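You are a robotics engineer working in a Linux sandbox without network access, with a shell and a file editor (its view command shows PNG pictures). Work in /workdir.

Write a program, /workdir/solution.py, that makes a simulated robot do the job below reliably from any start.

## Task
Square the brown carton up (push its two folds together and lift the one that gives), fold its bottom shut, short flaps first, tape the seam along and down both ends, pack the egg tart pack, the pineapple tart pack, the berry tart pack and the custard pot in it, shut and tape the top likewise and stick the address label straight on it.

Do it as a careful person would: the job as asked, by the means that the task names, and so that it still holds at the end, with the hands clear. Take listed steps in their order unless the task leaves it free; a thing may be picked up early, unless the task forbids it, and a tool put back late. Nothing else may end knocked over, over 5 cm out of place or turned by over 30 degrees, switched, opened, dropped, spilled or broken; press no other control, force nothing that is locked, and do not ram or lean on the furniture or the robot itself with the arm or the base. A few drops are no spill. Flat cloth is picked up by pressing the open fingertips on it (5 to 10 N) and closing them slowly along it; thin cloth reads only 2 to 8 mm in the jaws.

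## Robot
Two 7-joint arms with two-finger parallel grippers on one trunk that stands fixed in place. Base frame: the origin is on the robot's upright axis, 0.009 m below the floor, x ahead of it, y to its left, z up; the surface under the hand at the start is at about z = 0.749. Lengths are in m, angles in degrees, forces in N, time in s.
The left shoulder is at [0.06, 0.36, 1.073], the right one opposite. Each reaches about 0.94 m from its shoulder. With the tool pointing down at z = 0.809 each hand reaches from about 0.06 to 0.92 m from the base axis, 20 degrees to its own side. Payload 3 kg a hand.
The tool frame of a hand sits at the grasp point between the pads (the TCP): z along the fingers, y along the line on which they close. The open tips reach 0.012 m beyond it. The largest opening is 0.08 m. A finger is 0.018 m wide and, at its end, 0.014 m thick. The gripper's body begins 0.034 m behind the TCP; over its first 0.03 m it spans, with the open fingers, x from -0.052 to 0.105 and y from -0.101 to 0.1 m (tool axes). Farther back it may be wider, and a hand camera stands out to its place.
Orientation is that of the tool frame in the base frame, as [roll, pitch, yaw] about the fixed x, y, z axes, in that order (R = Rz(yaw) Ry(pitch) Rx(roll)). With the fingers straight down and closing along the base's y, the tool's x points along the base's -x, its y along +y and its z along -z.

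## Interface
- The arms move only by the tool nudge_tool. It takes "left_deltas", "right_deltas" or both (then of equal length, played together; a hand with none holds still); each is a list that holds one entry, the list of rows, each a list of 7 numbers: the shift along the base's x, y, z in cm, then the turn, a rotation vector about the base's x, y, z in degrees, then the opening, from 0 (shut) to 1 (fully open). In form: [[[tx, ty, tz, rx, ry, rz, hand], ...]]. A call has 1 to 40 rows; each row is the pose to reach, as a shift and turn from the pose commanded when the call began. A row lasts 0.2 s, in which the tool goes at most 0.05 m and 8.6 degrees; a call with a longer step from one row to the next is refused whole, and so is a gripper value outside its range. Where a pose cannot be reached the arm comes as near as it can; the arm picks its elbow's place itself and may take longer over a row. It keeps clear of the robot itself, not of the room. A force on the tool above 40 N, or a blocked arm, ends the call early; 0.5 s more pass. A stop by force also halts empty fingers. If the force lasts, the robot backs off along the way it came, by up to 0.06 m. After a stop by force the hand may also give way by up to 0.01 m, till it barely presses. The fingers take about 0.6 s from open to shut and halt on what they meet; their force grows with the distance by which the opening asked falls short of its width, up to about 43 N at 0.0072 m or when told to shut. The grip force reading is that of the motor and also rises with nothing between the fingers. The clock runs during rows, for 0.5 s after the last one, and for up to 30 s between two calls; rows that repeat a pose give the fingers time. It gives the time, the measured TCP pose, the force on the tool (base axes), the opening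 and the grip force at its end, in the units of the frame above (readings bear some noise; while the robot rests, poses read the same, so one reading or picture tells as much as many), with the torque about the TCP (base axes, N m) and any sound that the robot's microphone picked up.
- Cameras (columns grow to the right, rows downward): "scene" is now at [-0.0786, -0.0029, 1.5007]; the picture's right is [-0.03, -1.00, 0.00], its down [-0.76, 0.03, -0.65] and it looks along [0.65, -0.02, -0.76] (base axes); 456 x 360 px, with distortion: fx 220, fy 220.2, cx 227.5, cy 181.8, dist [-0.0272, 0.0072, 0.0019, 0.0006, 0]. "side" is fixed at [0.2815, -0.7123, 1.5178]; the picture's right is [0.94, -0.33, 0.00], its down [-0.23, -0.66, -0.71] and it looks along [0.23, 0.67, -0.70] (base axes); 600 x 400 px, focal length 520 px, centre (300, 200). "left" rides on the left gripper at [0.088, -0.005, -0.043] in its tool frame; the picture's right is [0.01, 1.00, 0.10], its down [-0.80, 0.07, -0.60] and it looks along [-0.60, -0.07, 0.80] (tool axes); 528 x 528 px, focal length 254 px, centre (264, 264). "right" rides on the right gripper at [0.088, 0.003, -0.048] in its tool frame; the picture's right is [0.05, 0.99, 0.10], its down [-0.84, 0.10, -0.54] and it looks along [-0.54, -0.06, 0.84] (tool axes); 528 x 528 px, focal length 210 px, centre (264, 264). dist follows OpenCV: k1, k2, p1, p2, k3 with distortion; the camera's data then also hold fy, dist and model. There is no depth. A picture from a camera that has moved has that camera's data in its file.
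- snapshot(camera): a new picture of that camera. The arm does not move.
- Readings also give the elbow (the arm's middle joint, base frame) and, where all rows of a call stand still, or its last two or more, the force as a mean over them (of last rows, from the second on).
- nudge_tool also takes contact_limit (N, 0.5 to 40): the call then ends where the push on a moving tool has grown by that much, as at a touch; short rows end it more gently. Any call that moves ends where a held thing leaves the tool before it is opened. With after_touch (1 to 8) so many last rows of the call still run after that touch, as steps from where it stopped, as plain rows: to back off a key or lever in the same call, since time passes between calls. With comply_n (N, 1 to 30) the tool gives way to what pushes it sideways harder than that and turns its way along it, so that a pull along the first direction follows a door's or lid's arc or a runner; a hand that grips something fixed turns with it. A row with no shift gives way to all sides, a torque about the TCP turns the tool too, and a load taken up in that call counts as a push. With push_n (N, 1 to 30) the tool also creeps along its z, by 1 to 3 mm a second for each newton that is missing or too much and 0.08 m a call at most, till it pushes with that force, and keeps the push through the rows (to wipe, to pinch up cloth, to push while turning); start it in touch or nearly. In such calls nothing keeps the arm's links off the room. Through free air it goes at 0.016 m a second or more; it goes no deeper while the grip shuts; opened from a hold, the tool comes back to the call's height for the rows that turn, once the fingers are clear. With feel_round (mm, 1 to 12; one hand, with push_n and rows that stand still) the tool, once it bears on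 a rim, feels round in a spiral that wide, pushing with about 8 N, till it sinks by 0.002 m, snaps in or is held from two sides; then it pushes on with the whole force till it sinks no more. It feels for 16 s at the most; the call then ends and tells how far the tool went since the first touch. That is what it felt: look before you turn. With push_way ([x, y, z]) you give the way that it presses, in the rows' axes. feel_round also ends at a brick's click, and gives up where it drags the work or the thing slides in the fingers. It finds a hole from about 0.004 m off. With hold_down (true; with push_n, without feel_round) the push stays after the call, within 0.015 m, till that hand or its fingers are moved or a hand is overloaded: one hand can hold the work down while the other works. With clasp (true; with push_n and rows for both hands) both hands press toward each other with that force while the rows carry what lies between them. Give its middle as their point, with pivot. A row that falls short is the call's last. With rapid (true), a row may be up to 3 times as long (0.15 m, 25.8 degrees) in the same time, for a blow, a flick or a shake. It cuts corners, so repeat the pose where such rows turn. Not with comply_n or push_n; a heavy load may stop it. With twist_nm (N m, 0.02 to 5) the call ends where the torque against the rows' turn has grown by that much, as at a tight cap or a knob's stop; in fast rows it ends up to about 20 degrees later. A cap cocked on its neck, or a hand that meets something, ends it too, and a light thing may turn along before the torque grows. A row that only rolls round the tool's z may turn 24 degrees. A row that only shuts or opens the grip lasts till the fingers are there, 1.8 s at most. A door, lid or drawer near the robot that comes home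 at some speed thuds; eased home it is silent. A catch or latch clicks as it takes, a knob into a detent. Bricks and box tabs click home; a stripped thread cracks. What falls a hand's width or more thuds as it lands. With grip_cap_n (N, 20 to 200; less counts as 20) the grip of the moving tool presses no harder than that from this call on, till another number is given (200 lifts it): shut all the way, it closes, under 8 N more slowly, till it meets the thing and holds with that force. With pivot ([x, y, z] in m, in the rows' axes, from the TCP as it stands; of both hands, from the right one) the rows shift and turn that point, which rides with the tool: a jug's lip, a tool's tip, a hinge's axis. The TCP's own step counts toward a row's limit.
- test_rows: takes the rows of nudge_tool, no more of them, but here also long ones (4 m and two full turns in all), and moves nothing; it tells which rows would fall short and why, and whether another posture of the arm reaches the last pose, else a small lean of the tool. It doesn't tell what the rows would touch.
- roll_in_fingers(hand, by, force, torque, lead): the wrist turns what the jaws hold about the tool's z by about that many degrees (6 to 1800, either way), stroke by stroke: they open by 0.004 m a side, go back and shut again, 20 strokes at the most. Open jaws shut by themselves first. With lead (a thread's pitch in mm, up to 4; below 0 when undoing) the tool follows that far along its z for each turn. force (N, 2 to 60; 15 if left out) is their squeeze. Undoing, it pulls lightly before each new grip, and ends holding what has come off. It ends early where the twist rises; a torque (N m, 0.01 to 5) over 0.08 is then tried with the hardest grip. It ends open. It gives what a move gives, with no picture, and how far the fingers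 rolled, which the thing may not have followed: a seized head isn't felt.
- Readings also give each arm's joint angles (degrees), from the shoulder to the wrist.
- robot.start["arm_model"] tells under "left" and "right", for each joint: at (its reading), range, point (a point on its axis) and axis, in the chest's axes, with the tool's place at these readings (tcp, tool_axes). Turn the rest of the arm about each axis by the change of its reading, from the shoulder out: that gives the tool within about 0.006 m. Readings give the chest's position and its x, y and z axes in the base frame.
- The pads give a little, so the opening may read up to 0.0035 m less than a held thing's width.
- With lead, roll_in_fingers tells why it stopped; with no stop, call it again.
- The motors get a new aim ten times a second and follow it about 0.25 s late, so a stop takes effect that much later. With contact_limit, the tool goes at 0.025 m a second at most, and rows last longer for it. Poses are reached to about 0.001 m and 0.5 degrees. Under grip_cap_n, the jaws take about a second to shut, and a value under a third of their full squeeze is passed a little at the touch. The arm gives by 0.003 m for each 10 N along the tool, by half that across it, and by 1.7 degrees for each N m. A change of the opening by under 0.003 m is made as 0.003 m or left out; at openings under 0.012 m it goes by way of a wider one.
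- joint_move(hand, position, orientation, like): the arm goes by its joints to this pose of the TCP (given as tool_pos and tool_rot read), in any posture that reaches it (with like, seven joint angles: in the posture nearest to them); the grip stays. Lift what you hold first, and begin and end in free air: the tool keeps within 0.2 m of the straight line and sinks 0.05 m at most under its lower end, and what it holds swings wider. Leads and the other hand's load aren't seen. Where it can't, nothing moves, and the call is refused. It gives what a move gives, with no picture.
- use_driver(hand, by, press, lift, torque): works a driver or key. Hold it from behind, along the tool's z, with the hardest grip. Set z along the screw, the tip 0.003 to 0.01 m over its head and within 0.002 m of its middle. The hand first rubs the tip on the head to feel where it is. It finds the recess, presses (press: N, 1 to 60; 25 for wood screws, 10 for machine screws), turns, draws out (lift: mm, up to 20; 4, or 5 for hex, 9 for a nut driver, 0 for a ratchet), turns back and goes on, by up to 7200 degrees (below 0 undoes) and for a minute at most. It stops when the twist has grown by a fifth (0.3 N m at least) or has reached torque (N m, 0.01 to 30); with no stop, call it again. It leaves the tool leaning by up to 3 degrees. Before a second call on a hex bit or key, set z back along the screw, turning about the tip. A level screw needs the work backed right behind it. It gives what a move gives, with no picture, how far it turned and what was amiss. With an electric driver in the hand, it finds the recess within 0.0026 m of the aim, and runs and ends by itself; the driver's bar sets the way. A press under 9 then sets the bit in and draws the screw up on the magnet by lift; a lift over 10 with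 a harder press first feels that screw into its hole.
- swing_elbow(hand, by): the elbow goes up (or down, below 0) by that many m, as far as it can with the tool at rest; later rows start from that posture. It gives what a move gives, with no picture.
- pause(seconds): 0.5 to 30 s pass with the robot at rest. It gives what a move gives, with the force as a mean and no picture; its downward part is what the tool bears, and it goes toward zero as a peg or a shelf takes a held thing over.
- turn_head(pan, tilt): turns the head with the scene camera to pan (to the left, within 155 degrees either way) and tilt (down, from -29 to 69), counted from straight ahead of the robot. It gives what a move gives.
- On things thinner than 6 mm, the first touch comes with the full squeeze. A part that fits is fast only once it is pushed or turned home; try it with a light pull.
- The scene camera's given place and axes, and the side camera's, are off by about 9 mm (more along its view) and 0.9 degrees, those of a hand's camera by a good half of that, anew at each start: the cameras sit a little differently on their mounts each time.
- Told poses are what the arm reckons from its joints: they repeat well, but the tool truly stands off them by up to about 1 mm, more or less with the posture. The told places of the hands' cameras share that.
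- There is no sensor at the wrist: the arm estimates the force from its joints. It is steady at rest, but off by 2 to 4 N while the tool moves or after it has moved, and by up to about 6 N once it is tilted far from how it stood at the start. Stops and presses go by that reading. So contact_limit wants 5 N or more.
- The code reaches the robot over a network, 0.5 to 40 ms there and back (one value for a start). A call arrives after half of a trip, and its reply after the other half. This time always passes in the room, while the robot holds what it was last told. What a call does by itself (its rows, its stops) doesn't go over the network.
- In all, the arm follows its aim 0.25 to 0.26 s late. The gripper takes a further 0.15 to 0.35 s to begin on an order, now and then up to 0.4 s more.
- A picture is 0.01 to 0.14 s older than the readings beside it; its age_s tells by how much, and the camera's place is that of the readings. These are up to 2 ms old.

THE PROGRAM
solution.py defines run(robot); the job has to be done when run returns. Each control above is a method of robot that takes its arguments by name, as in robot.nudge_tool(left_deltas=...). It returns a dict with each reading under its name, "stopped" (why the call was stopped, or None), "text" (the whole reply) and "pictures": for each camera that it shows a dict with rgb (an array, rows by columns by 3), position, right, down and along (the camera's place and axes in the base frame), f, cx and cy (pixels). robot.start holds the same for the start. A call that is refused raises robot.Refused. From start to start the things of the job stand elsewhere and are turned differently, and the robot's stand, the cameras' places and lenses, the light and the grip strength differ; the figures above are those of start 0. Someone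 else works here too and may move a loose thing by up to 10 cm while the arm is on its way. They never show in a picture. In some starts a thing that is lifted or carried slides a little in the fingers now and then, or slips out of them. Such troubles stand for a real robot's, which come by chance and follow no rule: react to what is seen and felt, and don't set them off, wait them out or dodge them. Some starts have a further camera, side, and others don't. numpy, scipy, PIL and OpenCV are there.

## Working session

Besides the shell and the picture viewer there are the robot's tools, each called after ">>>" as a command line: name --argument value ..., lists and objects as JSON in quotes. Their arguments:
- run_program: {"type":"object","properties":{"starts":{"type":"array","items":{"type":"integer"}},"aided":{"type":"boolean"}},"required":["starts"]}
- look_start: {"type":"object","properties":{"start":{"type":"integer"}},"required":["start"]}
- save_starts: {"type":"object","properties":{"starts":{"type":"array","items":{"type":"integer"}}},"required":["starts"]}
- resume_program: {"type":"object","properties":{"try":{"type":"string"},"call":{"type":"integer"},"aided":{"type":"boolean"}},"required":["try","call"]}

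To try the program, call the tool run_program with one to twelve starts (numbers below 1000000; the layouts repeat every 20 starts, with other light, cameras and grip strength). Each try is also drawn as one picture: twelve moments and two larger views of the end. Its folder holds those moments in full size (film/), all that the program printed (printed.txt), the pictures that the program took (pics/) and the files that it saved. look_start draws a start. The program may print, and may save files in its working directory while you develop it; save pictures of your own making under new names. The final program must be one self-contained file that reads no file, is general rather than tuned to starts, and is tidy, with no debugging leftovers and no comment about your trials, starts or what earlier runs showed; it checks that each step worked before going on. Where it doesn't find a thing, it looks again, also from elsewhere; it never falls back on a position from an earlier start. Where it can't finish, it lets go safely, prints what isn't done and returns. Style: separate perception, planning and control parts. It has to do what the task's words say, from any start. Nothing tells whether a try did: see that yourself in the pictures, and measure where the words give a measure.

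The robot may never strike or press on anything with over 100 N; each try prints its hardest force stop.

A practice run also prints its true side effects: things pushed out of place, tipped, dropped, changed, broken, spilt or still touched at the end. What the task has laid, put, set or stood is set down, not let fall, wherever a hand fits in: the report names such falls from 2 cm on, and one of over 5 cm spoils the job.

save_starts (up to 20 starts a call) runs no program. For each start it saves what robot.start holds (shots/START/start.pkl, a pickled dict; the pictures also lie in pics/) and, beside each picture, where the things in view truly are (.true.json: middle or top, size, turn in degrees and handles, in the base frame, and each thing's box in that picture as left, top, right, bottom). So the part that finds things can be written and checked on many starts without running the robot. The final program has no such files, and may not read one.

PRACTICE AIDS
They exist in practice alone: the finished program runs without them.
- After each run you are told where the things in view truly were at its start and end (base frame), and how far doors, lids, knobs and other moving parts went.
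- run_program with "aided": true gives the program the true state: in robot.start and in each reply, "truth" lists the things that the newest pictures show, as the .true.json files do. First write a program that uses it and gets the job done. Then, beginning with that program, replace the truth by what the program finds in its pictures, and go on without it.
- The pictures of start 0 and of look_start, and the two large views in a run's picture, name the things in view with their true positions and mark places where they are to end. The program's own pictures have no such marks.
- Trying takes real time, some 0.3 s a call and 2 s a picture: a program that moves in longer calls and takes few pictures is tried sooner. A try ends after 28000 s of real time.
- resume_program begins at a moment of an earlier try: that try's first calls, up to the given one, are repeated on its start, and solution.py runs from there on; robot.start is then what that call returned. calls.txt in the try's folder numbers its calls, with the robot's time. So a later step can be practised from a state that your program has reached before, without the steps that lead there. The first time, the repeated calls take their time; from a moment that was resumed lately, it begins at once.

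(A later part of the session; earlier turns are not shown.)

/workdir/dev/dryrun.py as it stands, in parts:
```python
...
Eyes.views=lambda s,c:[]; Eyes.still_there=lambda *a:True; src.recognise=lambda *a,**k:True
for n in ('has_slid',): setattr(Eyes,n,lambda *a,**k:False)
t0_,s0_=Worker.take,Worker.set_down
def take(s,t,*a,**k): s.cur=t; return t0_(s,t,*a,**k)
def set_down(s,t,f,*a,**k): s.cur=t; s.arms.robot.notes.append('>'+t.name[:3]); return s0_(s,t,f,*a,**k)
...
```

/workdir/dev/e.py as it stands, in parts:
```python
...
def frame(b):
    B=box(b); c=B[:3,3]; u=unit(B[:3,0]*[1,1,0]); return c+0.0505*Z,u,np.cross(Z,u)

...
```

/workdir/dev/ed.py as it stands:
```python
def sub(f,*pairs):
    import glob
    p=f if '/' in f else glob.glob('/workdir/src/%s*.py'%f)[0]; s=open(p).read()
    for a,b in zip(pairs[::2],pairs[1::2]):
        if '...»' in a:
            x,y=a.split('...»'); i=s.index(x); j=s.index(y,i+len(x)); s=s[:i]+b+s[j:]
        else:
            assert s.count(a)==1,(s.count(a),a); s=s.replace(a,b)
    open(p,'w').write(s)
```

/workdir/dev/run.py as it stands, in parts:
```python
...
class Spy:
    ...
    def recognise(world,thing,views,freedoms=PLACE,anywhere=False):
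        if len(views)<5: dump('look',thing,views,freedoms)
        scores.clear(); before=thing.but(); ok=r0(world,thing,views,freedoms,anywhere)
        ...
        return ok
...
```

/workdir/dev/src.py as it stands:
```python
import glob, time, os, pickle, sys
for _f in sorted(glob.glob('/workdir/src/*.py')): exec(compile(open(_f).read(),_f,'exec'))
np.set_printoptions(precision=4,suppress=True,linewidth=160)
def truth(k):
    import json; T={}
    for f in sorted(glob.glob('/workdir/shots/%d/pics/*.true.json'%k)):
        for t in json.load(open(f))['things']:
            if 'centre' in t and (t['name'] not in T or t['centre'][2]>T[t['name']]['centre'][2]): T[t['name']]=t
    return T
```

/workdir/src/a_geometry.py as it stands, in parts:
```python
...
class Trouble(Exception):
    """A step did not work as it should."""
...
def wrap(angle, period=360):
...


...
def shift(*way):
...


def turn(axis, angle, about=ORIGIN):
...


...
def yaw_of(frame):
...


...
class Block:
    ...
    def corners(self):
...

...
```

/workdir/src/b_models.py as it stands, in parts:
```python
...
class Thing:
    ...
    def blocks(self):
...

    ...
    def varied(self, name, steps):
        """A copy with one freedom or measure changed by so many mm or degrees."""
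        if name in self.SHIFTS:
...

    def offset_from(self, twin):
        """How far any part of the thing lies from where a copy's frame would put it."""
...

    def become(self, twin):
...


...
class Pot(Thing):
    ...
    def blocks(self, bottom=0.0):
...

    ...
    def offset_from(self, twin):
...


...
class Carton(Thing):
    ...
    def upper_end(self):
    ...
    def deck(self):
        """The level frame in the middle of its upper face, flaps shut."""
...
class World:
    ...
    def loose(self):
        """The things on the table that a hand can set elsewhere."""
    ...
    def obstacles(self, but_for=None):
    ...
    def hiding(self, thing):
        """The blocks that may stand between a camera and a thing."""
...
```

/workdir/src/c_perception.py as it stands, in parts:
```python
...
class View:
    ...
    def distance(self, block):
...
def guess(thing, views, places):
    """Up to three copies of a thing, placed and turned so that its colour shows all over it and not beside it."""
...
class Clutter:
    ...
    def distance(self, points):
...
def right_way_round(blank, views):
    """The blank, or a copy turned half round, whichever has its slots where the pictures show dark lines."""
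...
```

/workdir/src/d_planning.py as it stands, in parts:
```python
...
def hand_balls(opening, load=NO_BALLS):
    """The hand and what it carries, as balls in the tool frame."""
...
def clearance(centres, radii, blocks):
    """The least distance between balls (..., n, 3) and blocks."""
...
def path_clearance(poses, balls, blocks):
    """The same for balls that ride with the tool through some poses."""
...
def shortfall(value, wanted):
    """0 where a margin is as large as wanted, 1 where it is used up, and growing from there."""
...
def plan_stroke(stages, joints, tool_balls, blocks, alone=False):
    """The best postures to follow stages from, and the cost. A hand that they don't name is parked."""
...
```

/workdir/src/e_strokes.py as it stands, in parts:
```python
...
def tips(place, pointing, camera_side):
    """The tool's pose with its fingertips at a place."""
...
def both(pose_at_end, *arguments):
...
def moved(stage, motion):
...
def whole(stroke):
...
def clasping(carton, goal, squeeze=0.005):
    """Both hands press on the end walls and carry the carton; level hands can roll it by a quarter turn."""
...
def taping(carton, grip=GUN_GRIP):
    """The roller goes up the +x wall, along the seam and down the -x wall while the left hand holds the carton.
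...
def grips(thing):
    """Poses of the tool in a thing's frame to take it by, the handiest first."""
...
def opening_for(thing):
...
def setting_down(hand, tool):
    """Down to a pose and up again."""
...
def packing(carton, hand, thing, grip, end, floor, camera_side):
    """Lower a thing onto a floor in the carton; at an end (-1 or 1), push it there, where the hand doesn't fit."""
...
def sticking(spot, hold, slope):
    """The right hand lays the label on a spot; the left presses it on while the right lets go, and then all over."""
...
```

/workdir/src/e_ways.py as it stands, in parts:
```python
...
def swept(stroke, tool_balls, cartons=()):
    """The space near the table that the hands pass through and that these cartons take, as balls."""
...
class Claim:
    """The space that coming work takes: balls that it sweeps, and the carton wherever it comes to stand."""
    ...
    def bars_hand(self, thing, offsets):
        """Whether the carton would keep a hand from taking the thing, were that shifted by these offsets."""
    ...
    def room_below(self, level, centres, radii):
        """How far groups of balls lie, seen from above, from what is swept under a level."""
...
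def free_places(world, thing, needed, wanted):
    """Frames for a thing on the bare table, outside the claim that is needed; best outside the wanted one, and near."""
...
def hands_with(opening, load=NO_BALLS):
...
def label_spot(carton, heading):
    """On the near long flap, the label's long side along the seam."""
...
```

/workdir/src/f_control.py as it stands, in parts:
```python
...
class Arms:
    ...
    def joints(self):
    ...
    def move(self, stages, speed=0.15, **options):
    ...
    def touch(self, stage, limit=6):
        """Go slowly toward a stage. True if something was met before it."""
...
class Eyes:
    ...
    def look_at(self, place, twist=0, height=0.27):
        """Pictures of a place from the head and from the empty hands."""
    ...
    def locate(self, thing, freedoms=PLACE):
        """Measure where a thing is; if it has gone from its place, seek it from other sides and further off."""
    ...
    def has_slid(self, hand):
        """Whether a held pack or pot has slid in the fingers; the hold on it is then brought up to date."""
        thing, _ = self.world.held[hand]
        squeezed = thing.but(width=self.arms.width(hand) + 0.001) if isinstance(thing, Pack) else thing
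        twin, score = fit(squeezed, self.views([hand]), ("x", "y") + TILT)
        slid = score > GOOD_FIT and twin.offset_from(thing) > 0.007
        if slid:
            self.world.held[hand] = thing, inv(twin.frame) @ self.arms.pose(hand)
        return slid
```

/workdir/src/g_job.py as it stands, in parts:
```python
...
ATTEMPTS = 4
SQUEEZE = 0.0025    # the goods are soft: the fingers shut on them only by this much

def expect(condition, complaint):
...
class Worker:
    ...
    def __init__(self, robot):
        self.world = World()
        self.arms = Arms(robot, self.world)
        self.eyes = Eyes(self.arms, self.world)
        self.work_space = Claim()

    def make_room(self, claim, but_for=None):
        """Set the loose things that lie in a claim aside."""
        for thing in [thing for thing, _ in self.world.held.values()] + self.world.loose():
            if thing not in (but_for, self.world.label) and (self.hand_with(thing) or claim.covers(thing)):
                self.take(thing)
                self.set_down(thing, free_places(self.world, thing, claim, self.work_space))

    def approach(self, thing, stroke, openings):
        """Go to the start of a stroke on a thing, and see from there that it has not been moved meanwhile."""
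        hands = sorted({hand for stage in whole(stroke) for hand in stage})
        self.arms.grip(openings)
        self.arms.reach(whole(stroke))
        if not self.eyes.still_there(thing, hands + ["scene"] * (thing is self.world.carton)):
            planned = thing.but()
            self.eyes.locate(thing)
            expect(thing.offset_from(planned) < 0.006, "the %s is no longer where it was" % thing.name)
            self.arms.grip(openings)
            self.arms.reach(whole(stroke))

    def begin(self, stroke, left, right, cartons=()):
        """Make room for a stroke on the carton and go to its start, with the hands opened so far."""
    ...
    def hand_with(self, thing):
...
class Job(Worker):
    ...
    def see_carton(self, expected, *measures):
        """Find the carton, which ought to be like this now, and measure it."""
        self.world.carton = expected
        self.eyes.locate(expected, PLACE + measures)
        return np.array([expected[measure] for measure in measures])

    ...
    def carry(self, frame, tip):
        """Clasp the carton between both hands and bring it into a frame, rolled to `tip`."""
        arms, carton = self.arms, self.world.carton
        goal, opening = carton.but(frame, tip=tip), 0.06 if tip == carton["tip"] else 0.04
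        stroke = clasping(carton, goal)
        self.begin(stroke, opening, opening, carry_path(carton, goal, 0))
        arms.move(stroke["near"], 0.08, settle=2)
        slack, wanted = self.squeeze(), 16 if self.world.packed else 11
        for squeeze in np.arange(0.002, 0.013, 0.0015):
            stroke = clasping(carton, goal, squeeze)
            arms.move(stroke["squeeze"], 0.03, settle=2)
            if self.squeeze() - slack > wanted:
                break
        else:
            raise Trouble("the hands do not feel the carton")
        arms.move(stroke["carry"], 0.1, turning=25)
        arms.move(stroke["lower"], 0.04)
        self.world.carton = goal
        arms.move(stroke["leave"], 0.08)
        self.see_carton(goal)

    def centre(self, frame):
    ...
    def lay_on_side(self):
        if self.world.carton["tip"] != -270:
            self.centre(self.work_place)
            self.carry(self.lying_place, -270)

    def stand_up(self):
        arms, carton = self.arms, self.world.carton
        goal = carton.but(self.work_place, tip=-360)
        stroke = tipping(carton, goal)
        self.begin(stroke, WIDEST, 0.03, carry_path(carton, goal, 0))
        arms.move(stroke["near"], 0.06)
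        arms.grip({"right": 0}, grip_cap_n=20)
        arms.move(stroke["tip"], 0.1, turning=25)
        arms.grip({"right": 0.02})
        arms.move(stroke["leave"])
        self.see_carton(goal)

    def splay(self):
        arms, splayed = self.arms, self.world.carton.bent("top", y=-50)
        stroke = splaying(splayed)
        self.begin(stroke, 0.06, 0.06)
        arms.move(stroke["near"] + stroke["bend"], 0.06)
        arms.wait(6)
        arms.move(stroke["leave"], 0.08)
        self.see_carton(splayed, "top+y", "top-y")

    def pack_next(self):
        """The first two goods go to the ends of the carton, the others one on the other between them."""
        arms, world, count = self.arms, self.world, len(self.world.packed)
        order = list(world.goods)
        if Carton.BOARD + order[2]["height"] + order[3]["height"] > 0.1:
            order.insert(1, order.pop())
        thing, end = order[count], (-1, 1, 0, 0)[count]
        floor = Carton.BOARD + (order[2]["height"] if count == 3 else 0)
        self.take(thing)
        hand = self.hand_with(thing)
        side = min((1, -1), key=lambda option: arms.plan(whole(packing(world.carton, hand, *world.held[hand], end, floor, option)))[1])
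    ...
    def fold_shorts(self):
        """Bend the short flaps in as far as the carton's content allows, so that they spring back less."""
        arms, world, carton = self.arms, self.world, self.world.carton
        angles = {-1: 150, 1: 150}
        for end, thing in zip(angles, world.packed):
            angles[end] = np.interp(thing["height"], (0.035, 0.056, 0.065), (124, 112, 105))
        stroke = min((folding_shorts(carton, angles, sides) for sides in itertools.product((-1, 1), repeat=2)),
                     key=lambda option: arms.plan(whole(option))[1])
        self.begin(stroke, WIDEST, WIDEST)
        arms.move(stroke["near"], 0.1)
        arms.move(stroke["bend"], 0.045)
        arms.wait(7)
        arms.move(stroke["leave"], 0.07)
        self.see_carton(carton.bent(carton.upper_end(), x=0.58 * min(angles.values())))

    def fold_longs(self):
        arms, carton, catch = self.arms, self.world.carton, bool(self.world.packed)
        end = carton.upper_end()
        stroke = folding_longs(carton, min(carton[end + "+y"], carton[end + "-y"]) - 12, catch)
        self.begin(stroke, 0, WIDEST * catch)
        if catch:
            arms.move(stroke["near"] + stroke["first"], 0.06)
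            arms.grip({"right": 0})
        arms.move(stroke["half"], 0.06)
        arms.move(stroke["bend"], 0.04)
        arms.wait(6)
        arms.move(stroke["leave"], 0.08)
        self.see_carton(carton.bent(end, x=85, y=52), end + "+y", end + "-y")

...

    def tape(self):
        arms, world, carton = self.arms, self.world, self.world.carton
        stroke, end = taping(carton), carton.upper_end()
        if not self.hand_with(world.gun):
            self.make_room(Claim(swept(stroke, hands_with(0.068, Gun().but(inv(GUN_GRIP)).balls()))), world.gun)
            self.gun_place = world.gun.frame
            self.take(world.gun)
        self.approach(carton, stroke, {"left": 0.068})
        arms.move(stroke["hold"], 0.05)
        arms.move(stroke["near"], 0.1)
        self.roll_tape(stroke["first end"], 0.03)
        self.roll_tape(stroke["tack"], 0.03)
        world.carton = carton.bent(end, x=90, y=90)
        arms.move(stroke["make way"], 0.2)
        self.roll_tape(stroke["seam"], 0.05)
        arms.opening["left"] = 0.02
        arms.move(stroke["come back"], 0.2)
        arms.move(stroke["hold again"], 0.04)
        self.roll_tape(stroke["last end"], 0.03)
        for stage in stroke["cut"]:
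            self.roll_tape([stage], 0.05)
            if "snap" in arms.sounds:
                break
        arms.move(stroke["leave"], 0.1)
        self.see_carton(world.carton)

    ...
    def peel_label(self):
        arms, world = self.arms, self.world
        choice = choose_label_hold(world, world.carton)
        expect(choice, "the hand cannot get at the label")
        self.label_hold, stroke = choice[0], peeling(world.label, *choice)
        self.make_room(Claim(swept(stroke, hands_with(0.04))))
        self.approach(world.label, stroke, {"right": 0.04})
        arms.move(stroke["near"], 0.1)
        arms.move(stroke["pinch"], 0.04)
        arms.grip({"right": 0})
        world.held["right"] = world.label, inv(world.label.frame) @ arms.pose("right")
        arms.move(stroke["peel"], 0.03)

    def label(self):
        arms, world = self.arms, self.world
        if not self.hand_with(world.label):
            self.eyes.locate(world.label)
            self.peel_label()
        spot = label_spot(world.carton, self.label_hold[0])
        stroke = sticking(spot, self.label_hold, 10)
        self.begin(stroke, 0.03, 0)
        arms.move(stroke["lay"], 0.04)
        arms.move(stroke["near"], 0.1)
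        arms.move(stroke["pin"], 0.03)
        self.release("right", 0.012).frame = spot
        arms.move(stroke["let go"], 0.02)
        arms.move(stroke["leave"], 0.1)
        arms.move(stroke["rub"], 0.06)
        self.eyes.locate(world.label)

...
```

View /workdir/v/b.png

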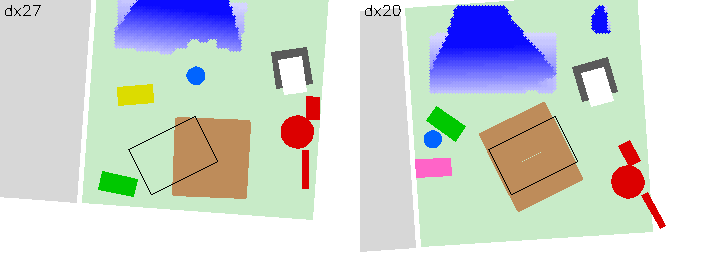

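```bash
cd /workdir/dev && python3 - <<'E'
from ed import sub
sub('e_w','''    spots, rated = spots[(spots[:, 0] > 0.3)...»        rated +=''','''    spots, rated = spots[(spots[:, 0] > 0.3) & (spots[:, 0] < 0.9)], []
    yaws = range(-45, 61, 15) if thing is world.gun else yaw_of(thing.frame) + wrap(np.arange(0, thing.period, 30), thing.period)
    for yaw in yaws:
        turned = thing.but(turn(Z, yaw))
        centres, radii = turned.balls()[:, :3], turned.balls()[:, 3]
        level = world.height + (centres[:, 2] + radii).max() + 0.012
        cells = spots[world.table.distance(spots[:, None] + centres[centres[:, 2] - radii < 0.01] - 0.3 * Z).max(1) < -0.02]
        balls = cells[:, None] + centres, radii
        leeway, elbow_room = needed.room_below(level, *balls), clearance(*balls, world.obstacles(thing)[1:])
        unwanted = (wanted.room_below(level, *balls) < 0.015) | wanted.bars_hand(turned, cells)
        costs = (norm(cells - thing.frame[:3, 3], axis=1) + abs(wrap(yaw - yaw_of(thing.frame))) / 900 + unwanted
                 + 0.7 * shortfall(elbow_room, 0.05) + 2 * shortfall(leeway, 0.025) + 0.3 * (cells[:, 0] > 0.82)
                 + sum(shortfall(norm((cells - shoulder)[:, :2], axis=1) - 0.3, 0.15) for shoulder in SHOULDER.values()))
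        free = (leeway > 0.01) & (elbow_room > 0.012) & ~needed.bars_hand(turned, cells)
''','zip(costs, cells)]','zip(costs[free], cells[free])]',
'''def choose_grip(world, thing, joints):...»def label_spot''','''def choose_grip(world, thing, joints, obstacles):
    """The free hand, grip and opening with which a thing is best taken from between obstacles, or None."""
    options, candidates = [], grips(thing)
    for (rank, grip), opening in itertools.product(enumerate(candidates), opening_for(thing) - np.array([0, 0.006])):
        way_up = [up(height) @ thing.frame @ grip for height in (0, 0.015, 0.04, 0.09)]
        room = path_clearance(way_up, hand_balls(opening, WRIST_BALLS), obstacles[1:])
        if room > 0.001:
            options.append((shortfall(room, 0.007) + 1.2 * rank / len(candidates) + 30 * (opening_for(thing) - opening), grip, opening))
    best = 9, None
    for cost, grip, opening in sorted(options, key=lambda option: option[0]):
        for hand in ["right"] if thing is world.gun else HANDS:
            if cost < best[0] and hand not in world.held:
                stages = whole(setting_down(hand, thing.frame @ grip))
                reach = plan_stroke(stages, joints, hands_with(opening), world.obstacles(), alone=True)[1]
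                if reach < 0.9 and cost + reach < best[0]:
                    best = cost + reach, (hand, grip, opening)
    return best[1]


''')
sub('e_s','''    return [turn(Z, yaw) @ tips((off, 0...»def opening_for''','''    offsets = dict.fromkeys(np.array([0, 0.18, -0.18, 0.45, -0.45, 0.72, -0.72]) * (thing["length"] - thing["width"]))
    return [turn(Z, yaw) @ tips((offset, 0, thing["height"] - 0.016), -Z * cos(lean) + X * sin(lean), X)
            for offset in offsets for lean in (PACKING_LEAN, 0, -6) for yaw in range(0, 360, max(thing.period, 45))]


def fit_for_packing(grip):
    """Whether a thing that is held so passes the carton's rim and comes down about level."""
    return norm(grip[:2, 3]) < 0.016 and abs(grip[2, 0] - sin(PACKING_LEAN)) < sin(13)


''',
'-Z * cos(11) + camera_side * Y * sin(11)','-Z * cos(PACKING_LEAN) + camera_side * Y * sin(PACKING_LEAN)',
'''each hand works
''','''each hand works
PACKING_LEAN = 11                 # a hand that leans away from its camera by this much fits into the carton
''',
'''    """Both hands press on the end walls and carry...»    near = [moved(both(on_wall''','''    """Both hands press on the end walls and carry the carton.

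    They point down, unless flaps stand in their way or they are to roll it by a quarter turn.
    """
    def on_wall(end, gap):
        wall = carton.deck() @ shift(end * (carton.HALF[0] + gap), 0, 0)
        if goal["tip"] != carton["tip"]:
            hold = shift(0, -0.02 if carton["tip"] % 180 else -0.04, -0.04) @ turn(X, 45)
        elif carton["tip"] % 180 == 0 and carton[carton.upper_end() + "+y"] < 80:
            hold = up(-0.03)
        else:
            return wall @ tips((0, 0, -0.03), -Z - 0.05 * end * X, end * X) @ shift(FINGER_HALF, 0, 0)
        return wall @ hold @ tips(ORIGIN, -end * X * cos(8) - Z * sin(8), Z) @ shift(-FINGER_HALF, 0, 0)

''')
sub('b','if other is not thing for block in other.blocks()]','if other.colour != thing.colour\n                for block in other.blocks()]')
sub('c','''def recognise(world, thing...»def take_stock''','''def recognise(world, thing, views, freedoms=PLACE, anywhere=False):
    """Update a thing from pictures, seeking it where it was or anywhere on the table. Gives the fit, 0 if it is poor."""
    starts = [thing]
    if anywhere:
        level = world.height + (thing.FEEDER_HEIGHT if thing is world.label else 0)
        starts += guess(thing, views, TABLE_GRID[world.table.distance(TABLE_GRID + 0.5 * Z) < 0.03] + level * Z)
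    twin, score = max((fit(start, views, freedoms, world.hiding(thing)) for start in starts), key=lambda found: found[1])
    if score < GOOD_FIT:
        return 0
    thing.become(right_way_round(twin, views) if isinstance(thing, Blank) and anywhere else twin)
    return score


''','GOOD_FIT = 0.55','GOOD_FIT, SURE_FIT = 0.55, 0.7')
E
```

```text
(no output)
```

```bash
cd /workdir/dev && python3 - <<'E'
from ed import sub
sub('f','''    def locate(self, thing, freedoms=PLACE):...»    def has_slid''','''    def locate(self, *forms, freedoms=PLACE):
        """Measure where a thing is, and give the one of its possible forms that it has.

        If it has gone from its place, seek it on the whole table, also from other sides and further off.
        """
        thing = forms[0]
        for twist, height in ((0, 0.27), (35, 0.33), (-25, 0.36)):
            top = max(block.corners()[:, 2].max() for block in thing.blocks())
            views = self.look_at(np.append(thing.frame[:2, 3], (self.world.height + top) / 2), twist, height)
            searches = [(freedoms, False, SURE_FIT), (freedoms, True, GOOD_FIT)][len(forms) > 1:]
            if twist and thing in self.world.loose():
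                searches.append((freedoms + TILT, True, GOOD_FIT))
            for *search, wanted in searches:
                scores = [recognise(self.world, form, views, *search) for form in forms]
                if max(scores) >= wanted:
                    return forms[np.argmax(scores)]
        raise Trouble("the %s is not to be seen" % thing.name)

    def still_there(self, thing, cameras):
        """Whether the cameras, as they stand, see a thing in its known place."""
        views, shifts = self.views(cameras), (0, -25, 25, -50, 50) if isinstance(thing, Pack) else (0,)
        fits = [fit(thing.varied("x", steps), views, PLACE, self.world.hiding(thing), (0.012, 0.008, 0.004)) for steps in shifts]
        twin, score = max(fits, key=lambda found: found[1])
        return score > 0.9 * GOOD_FIT and twin.offset_from(thing) < 0.01

''','''    def has_slid(self, hand):...»        thing, _ =''','''    def measure_hold(self, hand):
        """See whether a held pack or pot has slid in the fingers, and if so, note how it is held now."""
''','''        slid = score > GOOD_FIT...»            self.world.held[hand] =''','''        if score > GOOD_FIT and twin.offset_from(thing) > 0.006:
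''','        return slid\n','')
sub('g','''        self.work_space = Claim()

''','''        self.work_space = Claim()
        self.other_cartons = []    # how else the carton may turn out to lie if the move under way fails
        self.in_doubt = []         # the loose things that have been handled and not been seen at rest since

''',
'''                self.take(thing)
                self.set_down(thing, free''','''                self.take(thing, neighbours_stay=but_for in self.world.goods)
                self.set_down(thing, free''',
'''    def take(self, thing):...»        if thing is self.world.gun:''','''    def take(self, thing, neighbours_stay=False):
        arms, world = self.arms, self.world
        if self.hand_with(thing):
            return
        choice = choose_grip(world, thing, arms.joints(), world.obstacles(thing))
        crowded = not choice and not neighbours_stay
        if crowded:
            choice = choose_grip(world, thing, arms.joints(), world.fixed + world.carton.blocks())
        expect(choice, "no hand can get at the " + thing.name)
        hand, grip, opening = choice
        stroke = setting_down(hand, thing.frame @ grip)
        if crowded:
            self.make_room(Claim(swept(stroke, hands_with(opening))), thing)
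        self.approach(thing, stroke, {hand: opening})
        self.in_doubt = [thing]
        arms.move(stroke["near"], 0.12)
        expect(self.eyes.still_there(thing, [hand]), "the %s has been moved" % thing.name)
        expect(not arms.touch(*stroke["down"], limit=10), "the hand met something on its way to the " + thing.name)
        expect(self.eyes.still_there(thing, [hand]), "the %s is not between the fingers" % thing.name)
''',
'''                    self.eyes.locate(thing)
                return
''','''                    self.eyes.locate(thing)
                self.in_doubt = []
                return
''',
'''            views = self.eyes.locate(world.carton)...»    def let_go''','''            world.carton = self.eyes.locate(world.carton, *self.other_cartons)
            self.other_cartons = []
            for thing in self.in_doubt:
                if thing in world.loose():
                    self.eyes.locate(thing)

''',
'''        self.eyes.locate(expected, PLACE + measures)
''','''        self.world.carton = self.eyes.locate(expected, freedoms=PLACE + measures)
        self.other_cartons = []
''',
'''        arms.move(stroke["carry"], 0.1, turning=25)
        arms.move(stroke["lower"], 0.04)
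''','''        self.other_cartons = [carton, goal]
        arms.move(stroke["carry"], 0.1, turning=25)
        arms.touch(*stroke["lower"], limit=10)
''',
'''    def stand_up(self):
        arms, carton''','''    def stand_up(self):
        if self.world.carton["tip"] == -360:
            return
        self.centre(self.lying_place)
        arms, carton''',
'''        arms.move(stroke["tip"]''','''        self.other_cartons = [carton, goal]
        arms.move(stroke["tip"]''',
'''    def splay(self):
''','''    def splay(self):
        self.centre(self.work_place)
''',
'''        arms, world, count = self.arms''','''        self.centre(self.work_place)
        arms, world, count = self.arms''',
'''so that they spring back less."""
''','''so that they spring back less."""
        self.centre(self.work_place)
''','''    def fold_longs(self):
''','''    def fold_longs(self):
        self.centre(self.work_place)
''','''    def tape(self):
''','''    def tape(self):
        self.centre(self.work_place)
''',
'''        self.take(thing)
        hand = self.hand_with(thing)
''','''        self.take(thing)
        if not fit_for_packing(world.held[self.hand_with(thing)][1]):
            self.set_down(thing, free_places(world, thing, self.work_space, Claim(thing.balls())))
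            self.take(thing)
        hand = self.hand_with(thing)
''',
'''        if self.eyes.has_slid(hand):...»        stroke = packing(''','''        self.eyes.measure_hold(hand)
        expect(fit_for_packing(world.held[hand][1]), "the %s sits askew in the fingers" % thing.name)
''',
'SQUEEZE = 0.0025','SQUEEZE = 0.0038',
'''        self.make_room(Claim(swept(stroke, hands_with(0.04))))
''','''        later = sticking(label_spot(world.carton, self.label_hold[0]), self.label_hold, 10)
        self.make_room(Claim(np.vstack([swept(part, hands_with(0.04)) for part in (stroke, later)])))
''','''        self.begin(stroke, 0.03, 0)
''','''        self.approach(world.carton, stroke, {"left": 0.03})
''','''        self.world.carton = expected
        self.world.carton = self.eyes.locate(expected,''','''        self.world.carton = expected
        self.eyes.locate(expected,''')
sub('/workdir/dev/dryrun.py',"'has_slid'","'measure_hold'")
E
./dr 27 26 25 28 20 24
```

```text
070_start27 W[0. 0.] L[ 0. 30.]-64 |1 >ber >tap |2 >ber |7 >tap |18 >tap |21 >tap t759 (37s)
070_start26 W[0. 0.] L[ 0. 30.]-64 |1 >egg >cus >tap 12s |2 >ber |7 >tap |18 >tap |20 >tap |21 >tap t775 (40s)
070_start28 W[0. 0.] L[-15.  30.]-74 |1 >tap |7 >tap |18 >tap |21 >tap t714 (26s)
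070_start25 W[0. 0.] L[ 0. 10.]-74 |1 >egg >tap |3 >tap r-fixed2-3@carry:touch(*[lower], limit= r-fixed2-3@carry:move([leave], 0.08) |7 >tap |18 >tap |21 >tap t757 (37s)
070_start20 W[0. 0.] L[-15.  10.]-74 |1 >egg >tap |2 >pin |7 >tap |18 >tap |21 >tap t739 (38s)
070_start24 W[0. 0.] L[ 0. 30.]-74 |1 >tap |2 >ber |3 >tap |7 >tap |18 >tap |21 >tap t772 (49s)
```

```bash
cd /workdir/dev && python3 - <<'E'
from ed import sub
sub('e_w','''    return [(taping(taped), with_gun, [taped]), (taping(upright), with_gun, []),
''','''    rolls = {"from": clasping(taped.but(tip=-90), taped)["leave"], "to": clasping(taped, taped.but(tip=-270))["near"]}
    return [(rolls, hands_with(0.04), []), (taping(taped), with_gun, [taped]), (taping(upright), with_gun, []),
''')
E
./dr 25 20 24 9; cd ..; dev/go 0 99 "" 4
```

```text
070_start20 W[-15. -40.] L[  0. -10.]-64 |1 >egg >tap |3 >tap |7 >tap |12 >pin TROUBLE the pineapple tart pack sits askew in the fingers <pack_next expect> t436 (45s)
070_start25 W[ 15. -40.] L[ 0. 30.]-74 |1 >egg >tap |2 >tap |7 >tap |18 >tap |21 >tap t773 (59s)
070_start24 W[-15.  -0.] L[ 0. 30.]-74 |1 >tap |2 >ber |3 >tap |7 >tap |18 >tap |21 >tap t776 (38s)
061_start9 W[0. 0.] L[ 0. 10.]-64 |1 >tap |2 >egg >cus |7 >tap |18 >tap |20 >tap |21 >tap t778 (37s)
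```

```bash
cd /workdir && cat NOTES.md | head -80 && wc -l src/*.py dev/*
```

```text
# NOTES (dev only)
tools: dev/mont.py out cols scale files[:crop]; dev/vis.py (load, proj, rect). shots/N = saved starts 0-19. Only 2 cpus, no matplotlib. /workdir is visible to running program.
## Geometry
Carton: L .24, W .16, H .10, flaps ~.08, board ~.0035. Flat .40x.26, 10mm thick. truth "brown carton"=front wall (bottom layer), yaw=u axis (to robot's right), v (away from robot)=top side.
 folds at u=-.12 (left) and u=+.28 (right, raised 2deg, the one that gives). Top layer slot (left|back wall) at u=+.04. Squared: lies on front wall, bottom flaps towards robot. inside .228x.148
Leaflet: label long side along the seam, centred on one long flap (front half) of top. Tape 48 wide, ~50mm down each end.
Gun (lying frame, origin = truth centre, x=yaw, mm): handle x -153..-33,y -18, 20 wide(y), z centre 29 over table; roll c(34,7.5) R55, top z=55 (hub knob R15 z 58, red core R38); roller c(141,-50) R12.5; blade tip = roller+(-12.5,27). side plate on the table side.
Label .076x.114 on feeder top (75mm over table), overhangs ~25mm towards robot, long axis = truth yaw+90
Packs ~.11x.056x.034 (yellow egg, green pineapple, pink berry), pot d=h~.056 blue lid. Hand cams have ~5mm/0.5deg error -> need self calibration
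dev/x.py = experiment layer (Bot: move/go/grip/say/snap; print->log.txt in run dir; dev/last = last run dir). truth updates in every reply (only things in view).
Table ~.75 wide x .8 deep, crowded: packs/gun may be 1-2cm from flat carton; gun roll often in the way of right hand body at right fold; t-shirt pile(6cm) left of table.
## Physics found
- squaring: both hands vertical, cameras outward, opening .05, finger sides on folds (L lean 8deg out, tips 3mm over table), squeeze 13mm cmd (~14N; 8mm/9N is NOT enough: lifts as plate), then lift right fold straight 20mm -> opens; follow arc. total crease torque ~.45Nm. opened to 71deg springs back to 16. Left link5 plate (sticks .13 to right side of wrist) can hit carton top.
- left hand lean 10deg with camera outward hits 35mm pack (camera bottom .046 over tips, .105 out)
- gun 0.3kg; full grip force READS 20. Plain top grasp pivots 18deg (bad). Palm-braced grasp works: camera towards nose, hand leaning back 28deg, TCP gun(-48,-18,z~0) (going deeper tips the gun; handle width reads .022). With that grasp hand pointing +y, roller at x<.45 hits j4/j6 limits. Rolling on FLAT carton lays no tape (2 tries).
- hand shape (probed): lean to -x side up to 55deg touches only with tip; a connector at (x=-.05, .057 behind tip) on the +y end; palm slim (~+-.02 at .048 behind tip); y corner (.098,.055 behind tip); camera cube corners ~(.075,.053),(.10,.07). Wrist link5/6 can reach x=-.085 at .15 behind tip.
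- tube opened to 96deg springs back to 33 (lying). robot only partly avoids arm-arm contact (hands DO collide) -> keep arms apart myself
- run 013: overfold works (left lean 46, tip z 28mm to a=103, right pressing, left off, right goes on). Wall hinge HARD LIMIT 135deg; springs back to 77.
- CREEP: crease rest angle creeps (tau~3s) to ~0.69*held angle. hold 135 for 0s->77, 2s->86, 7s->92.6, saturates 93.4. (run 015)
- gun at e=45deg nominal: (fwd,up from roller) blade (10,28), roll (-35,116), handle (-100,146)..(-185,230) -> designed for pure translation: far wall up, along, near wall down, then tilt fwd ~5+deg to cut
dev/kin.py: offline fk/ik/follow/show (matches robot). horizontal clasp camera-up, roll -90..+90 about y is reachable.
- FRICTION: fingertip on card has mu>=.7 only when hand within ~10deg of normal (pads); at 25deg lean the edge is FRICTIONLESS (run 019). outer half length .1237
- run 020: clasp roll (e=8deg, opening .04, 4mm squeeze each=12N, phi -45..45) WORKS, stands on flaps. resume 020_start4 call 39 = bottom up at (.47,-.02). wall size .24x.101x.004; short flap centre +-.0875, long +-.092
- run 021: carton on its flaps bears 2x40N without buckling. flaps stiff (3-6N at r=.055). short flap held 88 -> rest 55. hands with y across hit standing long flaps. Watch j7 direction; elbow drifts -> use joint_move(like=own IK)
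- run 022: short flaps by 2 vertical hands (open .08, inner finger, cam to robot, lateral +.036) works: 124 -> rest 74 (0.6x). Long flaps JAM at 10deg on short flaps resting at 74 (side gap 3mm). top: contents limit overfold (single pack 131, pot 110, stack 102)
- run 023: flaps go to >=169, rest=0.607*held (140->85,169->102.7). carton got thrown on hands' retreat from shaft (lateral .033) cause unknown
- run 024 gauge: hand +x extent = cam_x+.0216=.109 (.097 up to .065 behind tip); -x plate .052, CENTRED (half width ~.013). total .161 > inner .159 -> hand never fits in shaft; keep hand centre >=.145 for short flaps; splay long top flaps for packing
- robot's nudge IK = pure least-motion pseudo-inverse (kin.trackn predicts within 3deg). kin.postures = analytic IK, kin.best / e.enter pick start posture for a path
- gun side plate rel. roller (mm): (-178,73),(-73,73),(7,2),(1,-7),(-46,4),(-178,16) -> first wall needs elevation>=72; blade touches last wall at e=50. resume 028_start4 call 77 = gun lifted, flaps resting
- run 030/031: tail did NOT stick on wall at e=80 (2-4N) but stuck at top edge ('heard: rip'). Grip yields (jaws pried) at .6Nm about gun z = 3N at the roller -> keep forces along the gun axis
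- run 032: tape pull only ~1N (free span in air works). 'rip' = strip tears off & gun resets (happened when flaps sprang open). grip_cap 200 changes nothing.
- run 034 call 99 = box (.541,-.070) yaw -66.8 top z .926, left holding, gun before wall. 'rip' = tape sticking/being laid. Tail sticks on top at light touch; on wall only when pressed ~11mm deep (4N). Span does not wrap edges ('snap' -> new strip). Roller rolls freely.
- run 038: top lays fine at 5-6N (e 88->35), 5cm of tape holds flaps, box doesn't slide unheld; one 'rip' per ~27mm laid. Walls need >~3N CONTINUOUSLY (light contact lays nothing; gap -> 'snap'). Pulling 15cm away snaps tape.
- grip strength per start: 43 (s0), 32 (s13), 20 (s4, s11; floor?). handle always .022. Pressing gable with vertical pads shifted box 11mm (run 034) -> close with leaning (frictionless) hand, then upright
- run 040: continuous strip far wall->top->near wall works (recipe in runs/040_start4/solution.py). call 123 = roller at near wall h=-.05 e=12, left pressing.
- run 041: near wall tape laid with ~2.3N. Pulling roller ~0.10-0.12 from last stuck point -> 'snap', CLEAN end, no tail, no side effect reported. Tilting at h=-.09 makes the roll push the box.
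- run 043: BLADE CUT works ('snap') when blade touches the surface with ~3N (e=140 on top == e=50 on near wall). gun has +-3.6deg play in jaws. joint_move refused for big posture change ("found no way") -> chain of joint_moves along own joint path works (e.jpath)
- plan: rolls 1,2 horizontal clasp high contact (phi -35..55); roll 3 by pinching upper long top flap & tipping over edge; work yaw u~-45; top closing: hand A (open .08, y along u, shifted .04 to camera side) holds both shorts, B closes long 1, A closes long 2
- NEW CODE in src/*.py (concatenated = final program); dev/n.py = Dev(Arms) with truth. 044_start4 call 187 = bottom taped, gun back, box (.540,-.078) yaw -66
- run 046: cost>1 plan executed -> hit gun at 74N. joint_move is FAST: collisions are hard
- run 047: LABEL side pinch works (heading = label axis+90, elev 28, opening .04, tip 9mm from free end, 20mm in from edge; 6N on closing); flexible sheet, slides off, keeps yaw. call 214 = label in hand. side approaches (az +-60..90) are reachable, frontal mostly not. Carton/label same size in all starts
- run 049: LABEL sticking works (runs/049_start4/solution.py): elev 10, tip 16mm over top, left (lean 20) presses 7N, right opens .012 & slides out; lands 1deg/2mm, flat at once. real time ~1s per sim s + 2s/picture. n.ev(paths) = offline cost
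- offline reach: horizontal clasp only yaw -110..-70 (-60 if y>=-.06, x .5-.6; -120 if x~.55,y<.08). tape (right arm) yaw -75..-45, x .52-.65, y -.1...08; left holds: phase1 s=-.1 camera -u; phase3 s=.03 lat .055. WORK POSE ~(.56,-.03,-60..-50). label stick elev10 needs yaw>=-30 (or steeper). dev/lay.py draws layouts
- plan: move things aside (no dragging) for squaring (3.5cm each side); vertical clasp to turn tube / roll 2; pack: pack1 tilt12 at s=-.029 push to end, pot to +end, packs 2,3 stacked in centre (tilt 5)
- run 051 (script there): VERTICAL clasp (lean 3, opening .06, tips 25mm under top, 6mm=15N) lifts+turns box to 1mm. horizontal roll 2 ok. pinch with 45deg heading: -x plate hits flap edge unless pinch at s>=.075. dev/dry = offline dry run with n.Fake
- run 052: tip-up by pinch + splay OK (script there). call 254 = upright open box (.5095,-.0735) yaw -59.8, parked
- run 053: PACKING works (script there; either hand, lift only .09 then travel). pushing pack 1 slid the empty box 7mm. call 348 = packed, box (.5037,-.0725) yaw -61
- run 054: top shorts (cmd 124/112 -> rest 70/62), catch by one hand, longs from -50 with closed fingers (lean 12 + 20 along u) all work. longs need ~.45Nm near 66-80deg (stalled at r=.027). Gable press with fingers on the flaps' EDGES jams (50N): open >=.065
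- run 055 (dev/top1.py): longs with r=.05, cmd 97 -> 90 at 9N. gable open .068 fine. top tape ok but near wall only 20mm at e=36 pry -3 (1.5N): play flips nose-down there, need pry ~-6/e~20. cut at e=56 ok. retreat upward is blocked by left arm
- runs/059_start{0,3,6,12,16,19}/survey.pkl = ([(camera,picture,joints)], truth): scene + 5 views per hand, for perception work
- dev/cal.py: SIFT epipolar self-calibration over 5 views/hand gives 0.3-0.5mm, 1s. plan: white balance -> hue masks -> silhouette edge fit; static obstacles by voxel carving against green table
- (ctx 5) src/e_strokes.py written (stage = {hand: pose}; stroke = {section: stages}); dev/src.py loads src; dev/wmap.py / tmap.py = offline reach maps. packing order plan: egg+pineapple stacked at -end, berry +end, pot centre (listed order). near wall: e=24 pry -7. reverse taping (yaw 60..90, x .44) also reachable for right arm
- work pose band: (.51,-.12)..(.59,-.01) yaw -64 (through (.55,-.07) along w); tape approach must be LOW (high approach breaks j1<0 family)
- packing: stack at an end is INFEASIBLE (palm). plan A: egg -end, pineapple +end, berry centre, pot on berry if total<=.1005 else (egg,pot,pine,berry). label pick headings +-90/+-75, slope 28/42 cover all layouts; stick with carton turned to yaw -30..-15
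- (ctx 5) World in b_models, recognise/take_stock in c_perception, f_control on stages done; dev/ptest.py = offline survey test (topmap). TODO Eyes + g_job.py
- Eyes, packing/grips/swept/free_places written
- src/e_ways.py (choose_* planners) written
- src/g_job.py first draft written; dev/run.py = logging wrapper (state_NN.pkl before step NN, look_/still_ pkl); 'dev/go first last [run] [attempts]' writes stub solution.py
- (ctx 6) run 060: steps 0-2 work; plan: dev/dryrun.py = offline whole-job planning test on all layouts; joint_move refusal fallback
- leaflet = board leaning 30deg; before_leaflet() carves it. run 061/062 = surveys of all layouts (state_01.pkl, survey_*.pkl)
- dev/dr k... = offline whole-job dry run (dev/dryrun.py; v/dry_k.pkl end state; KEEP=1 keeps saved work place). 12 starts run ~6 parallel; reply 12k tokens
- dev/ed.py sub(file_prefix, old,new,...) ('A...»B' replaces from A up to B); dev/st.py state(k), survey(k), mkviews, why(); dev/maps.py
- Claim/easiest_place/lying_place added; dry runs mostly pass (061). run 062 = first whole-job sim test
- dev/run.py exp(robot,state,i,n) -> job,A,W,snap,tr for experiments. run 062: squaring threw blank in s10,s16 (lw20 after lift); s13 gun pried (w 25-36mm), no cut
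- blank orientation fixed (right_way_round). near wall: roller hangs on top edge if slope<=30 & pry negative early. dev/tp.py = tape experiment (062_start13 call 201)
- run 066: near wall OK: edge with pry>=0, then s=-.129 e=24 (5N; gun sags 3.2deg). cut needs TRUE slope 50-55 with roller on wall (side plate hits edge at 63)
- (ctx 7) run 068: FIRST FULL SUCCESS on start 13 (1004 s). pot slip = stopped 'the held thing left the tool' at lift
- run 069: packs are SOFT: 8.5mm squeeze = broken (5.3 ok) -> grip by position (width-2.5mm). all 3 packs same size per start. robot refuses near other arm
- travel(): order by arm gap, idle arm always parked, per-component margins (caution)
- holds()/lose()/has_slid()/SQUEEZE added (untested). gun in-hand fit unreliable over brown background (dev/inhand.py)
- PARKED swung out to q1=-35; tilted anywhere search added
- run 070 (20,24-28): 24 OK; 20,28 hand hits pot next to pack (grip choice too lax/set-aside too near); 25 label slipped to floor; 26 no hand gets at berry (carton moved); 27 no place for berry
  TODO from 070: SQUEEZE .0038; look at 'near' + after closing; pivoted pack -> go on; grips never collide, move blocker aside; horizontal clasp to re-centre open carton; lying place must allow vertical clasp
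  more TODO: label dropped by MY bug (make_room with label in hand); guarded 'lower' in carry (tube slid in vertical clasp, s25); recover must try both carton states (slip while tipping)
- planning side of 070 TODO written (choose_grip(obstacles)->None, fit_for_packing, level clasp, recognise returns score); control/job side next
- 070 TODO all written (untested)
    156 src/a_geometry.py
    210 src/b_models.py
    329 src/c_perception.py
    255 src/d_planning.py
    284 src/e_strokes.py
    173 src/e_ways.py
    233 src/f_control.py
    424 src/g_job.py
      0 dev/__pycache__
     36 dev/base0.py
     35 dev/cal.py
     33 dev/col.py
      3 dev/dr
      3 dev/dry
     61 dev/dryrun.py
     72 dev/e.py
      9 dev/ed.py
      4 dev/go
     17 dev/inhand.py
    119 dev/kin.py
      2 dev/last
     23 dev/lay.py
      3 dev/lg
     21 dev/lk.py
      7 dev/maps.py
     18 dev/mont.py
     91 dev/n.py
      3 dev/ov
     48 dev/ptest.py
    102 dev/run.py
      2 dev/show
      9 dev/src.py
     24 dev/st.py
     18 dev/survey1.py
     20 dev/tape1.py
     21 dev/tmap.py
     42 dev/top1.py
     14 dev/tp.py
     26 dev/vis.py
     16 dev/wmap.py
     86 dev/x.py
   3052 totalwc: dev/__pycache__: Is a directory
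```

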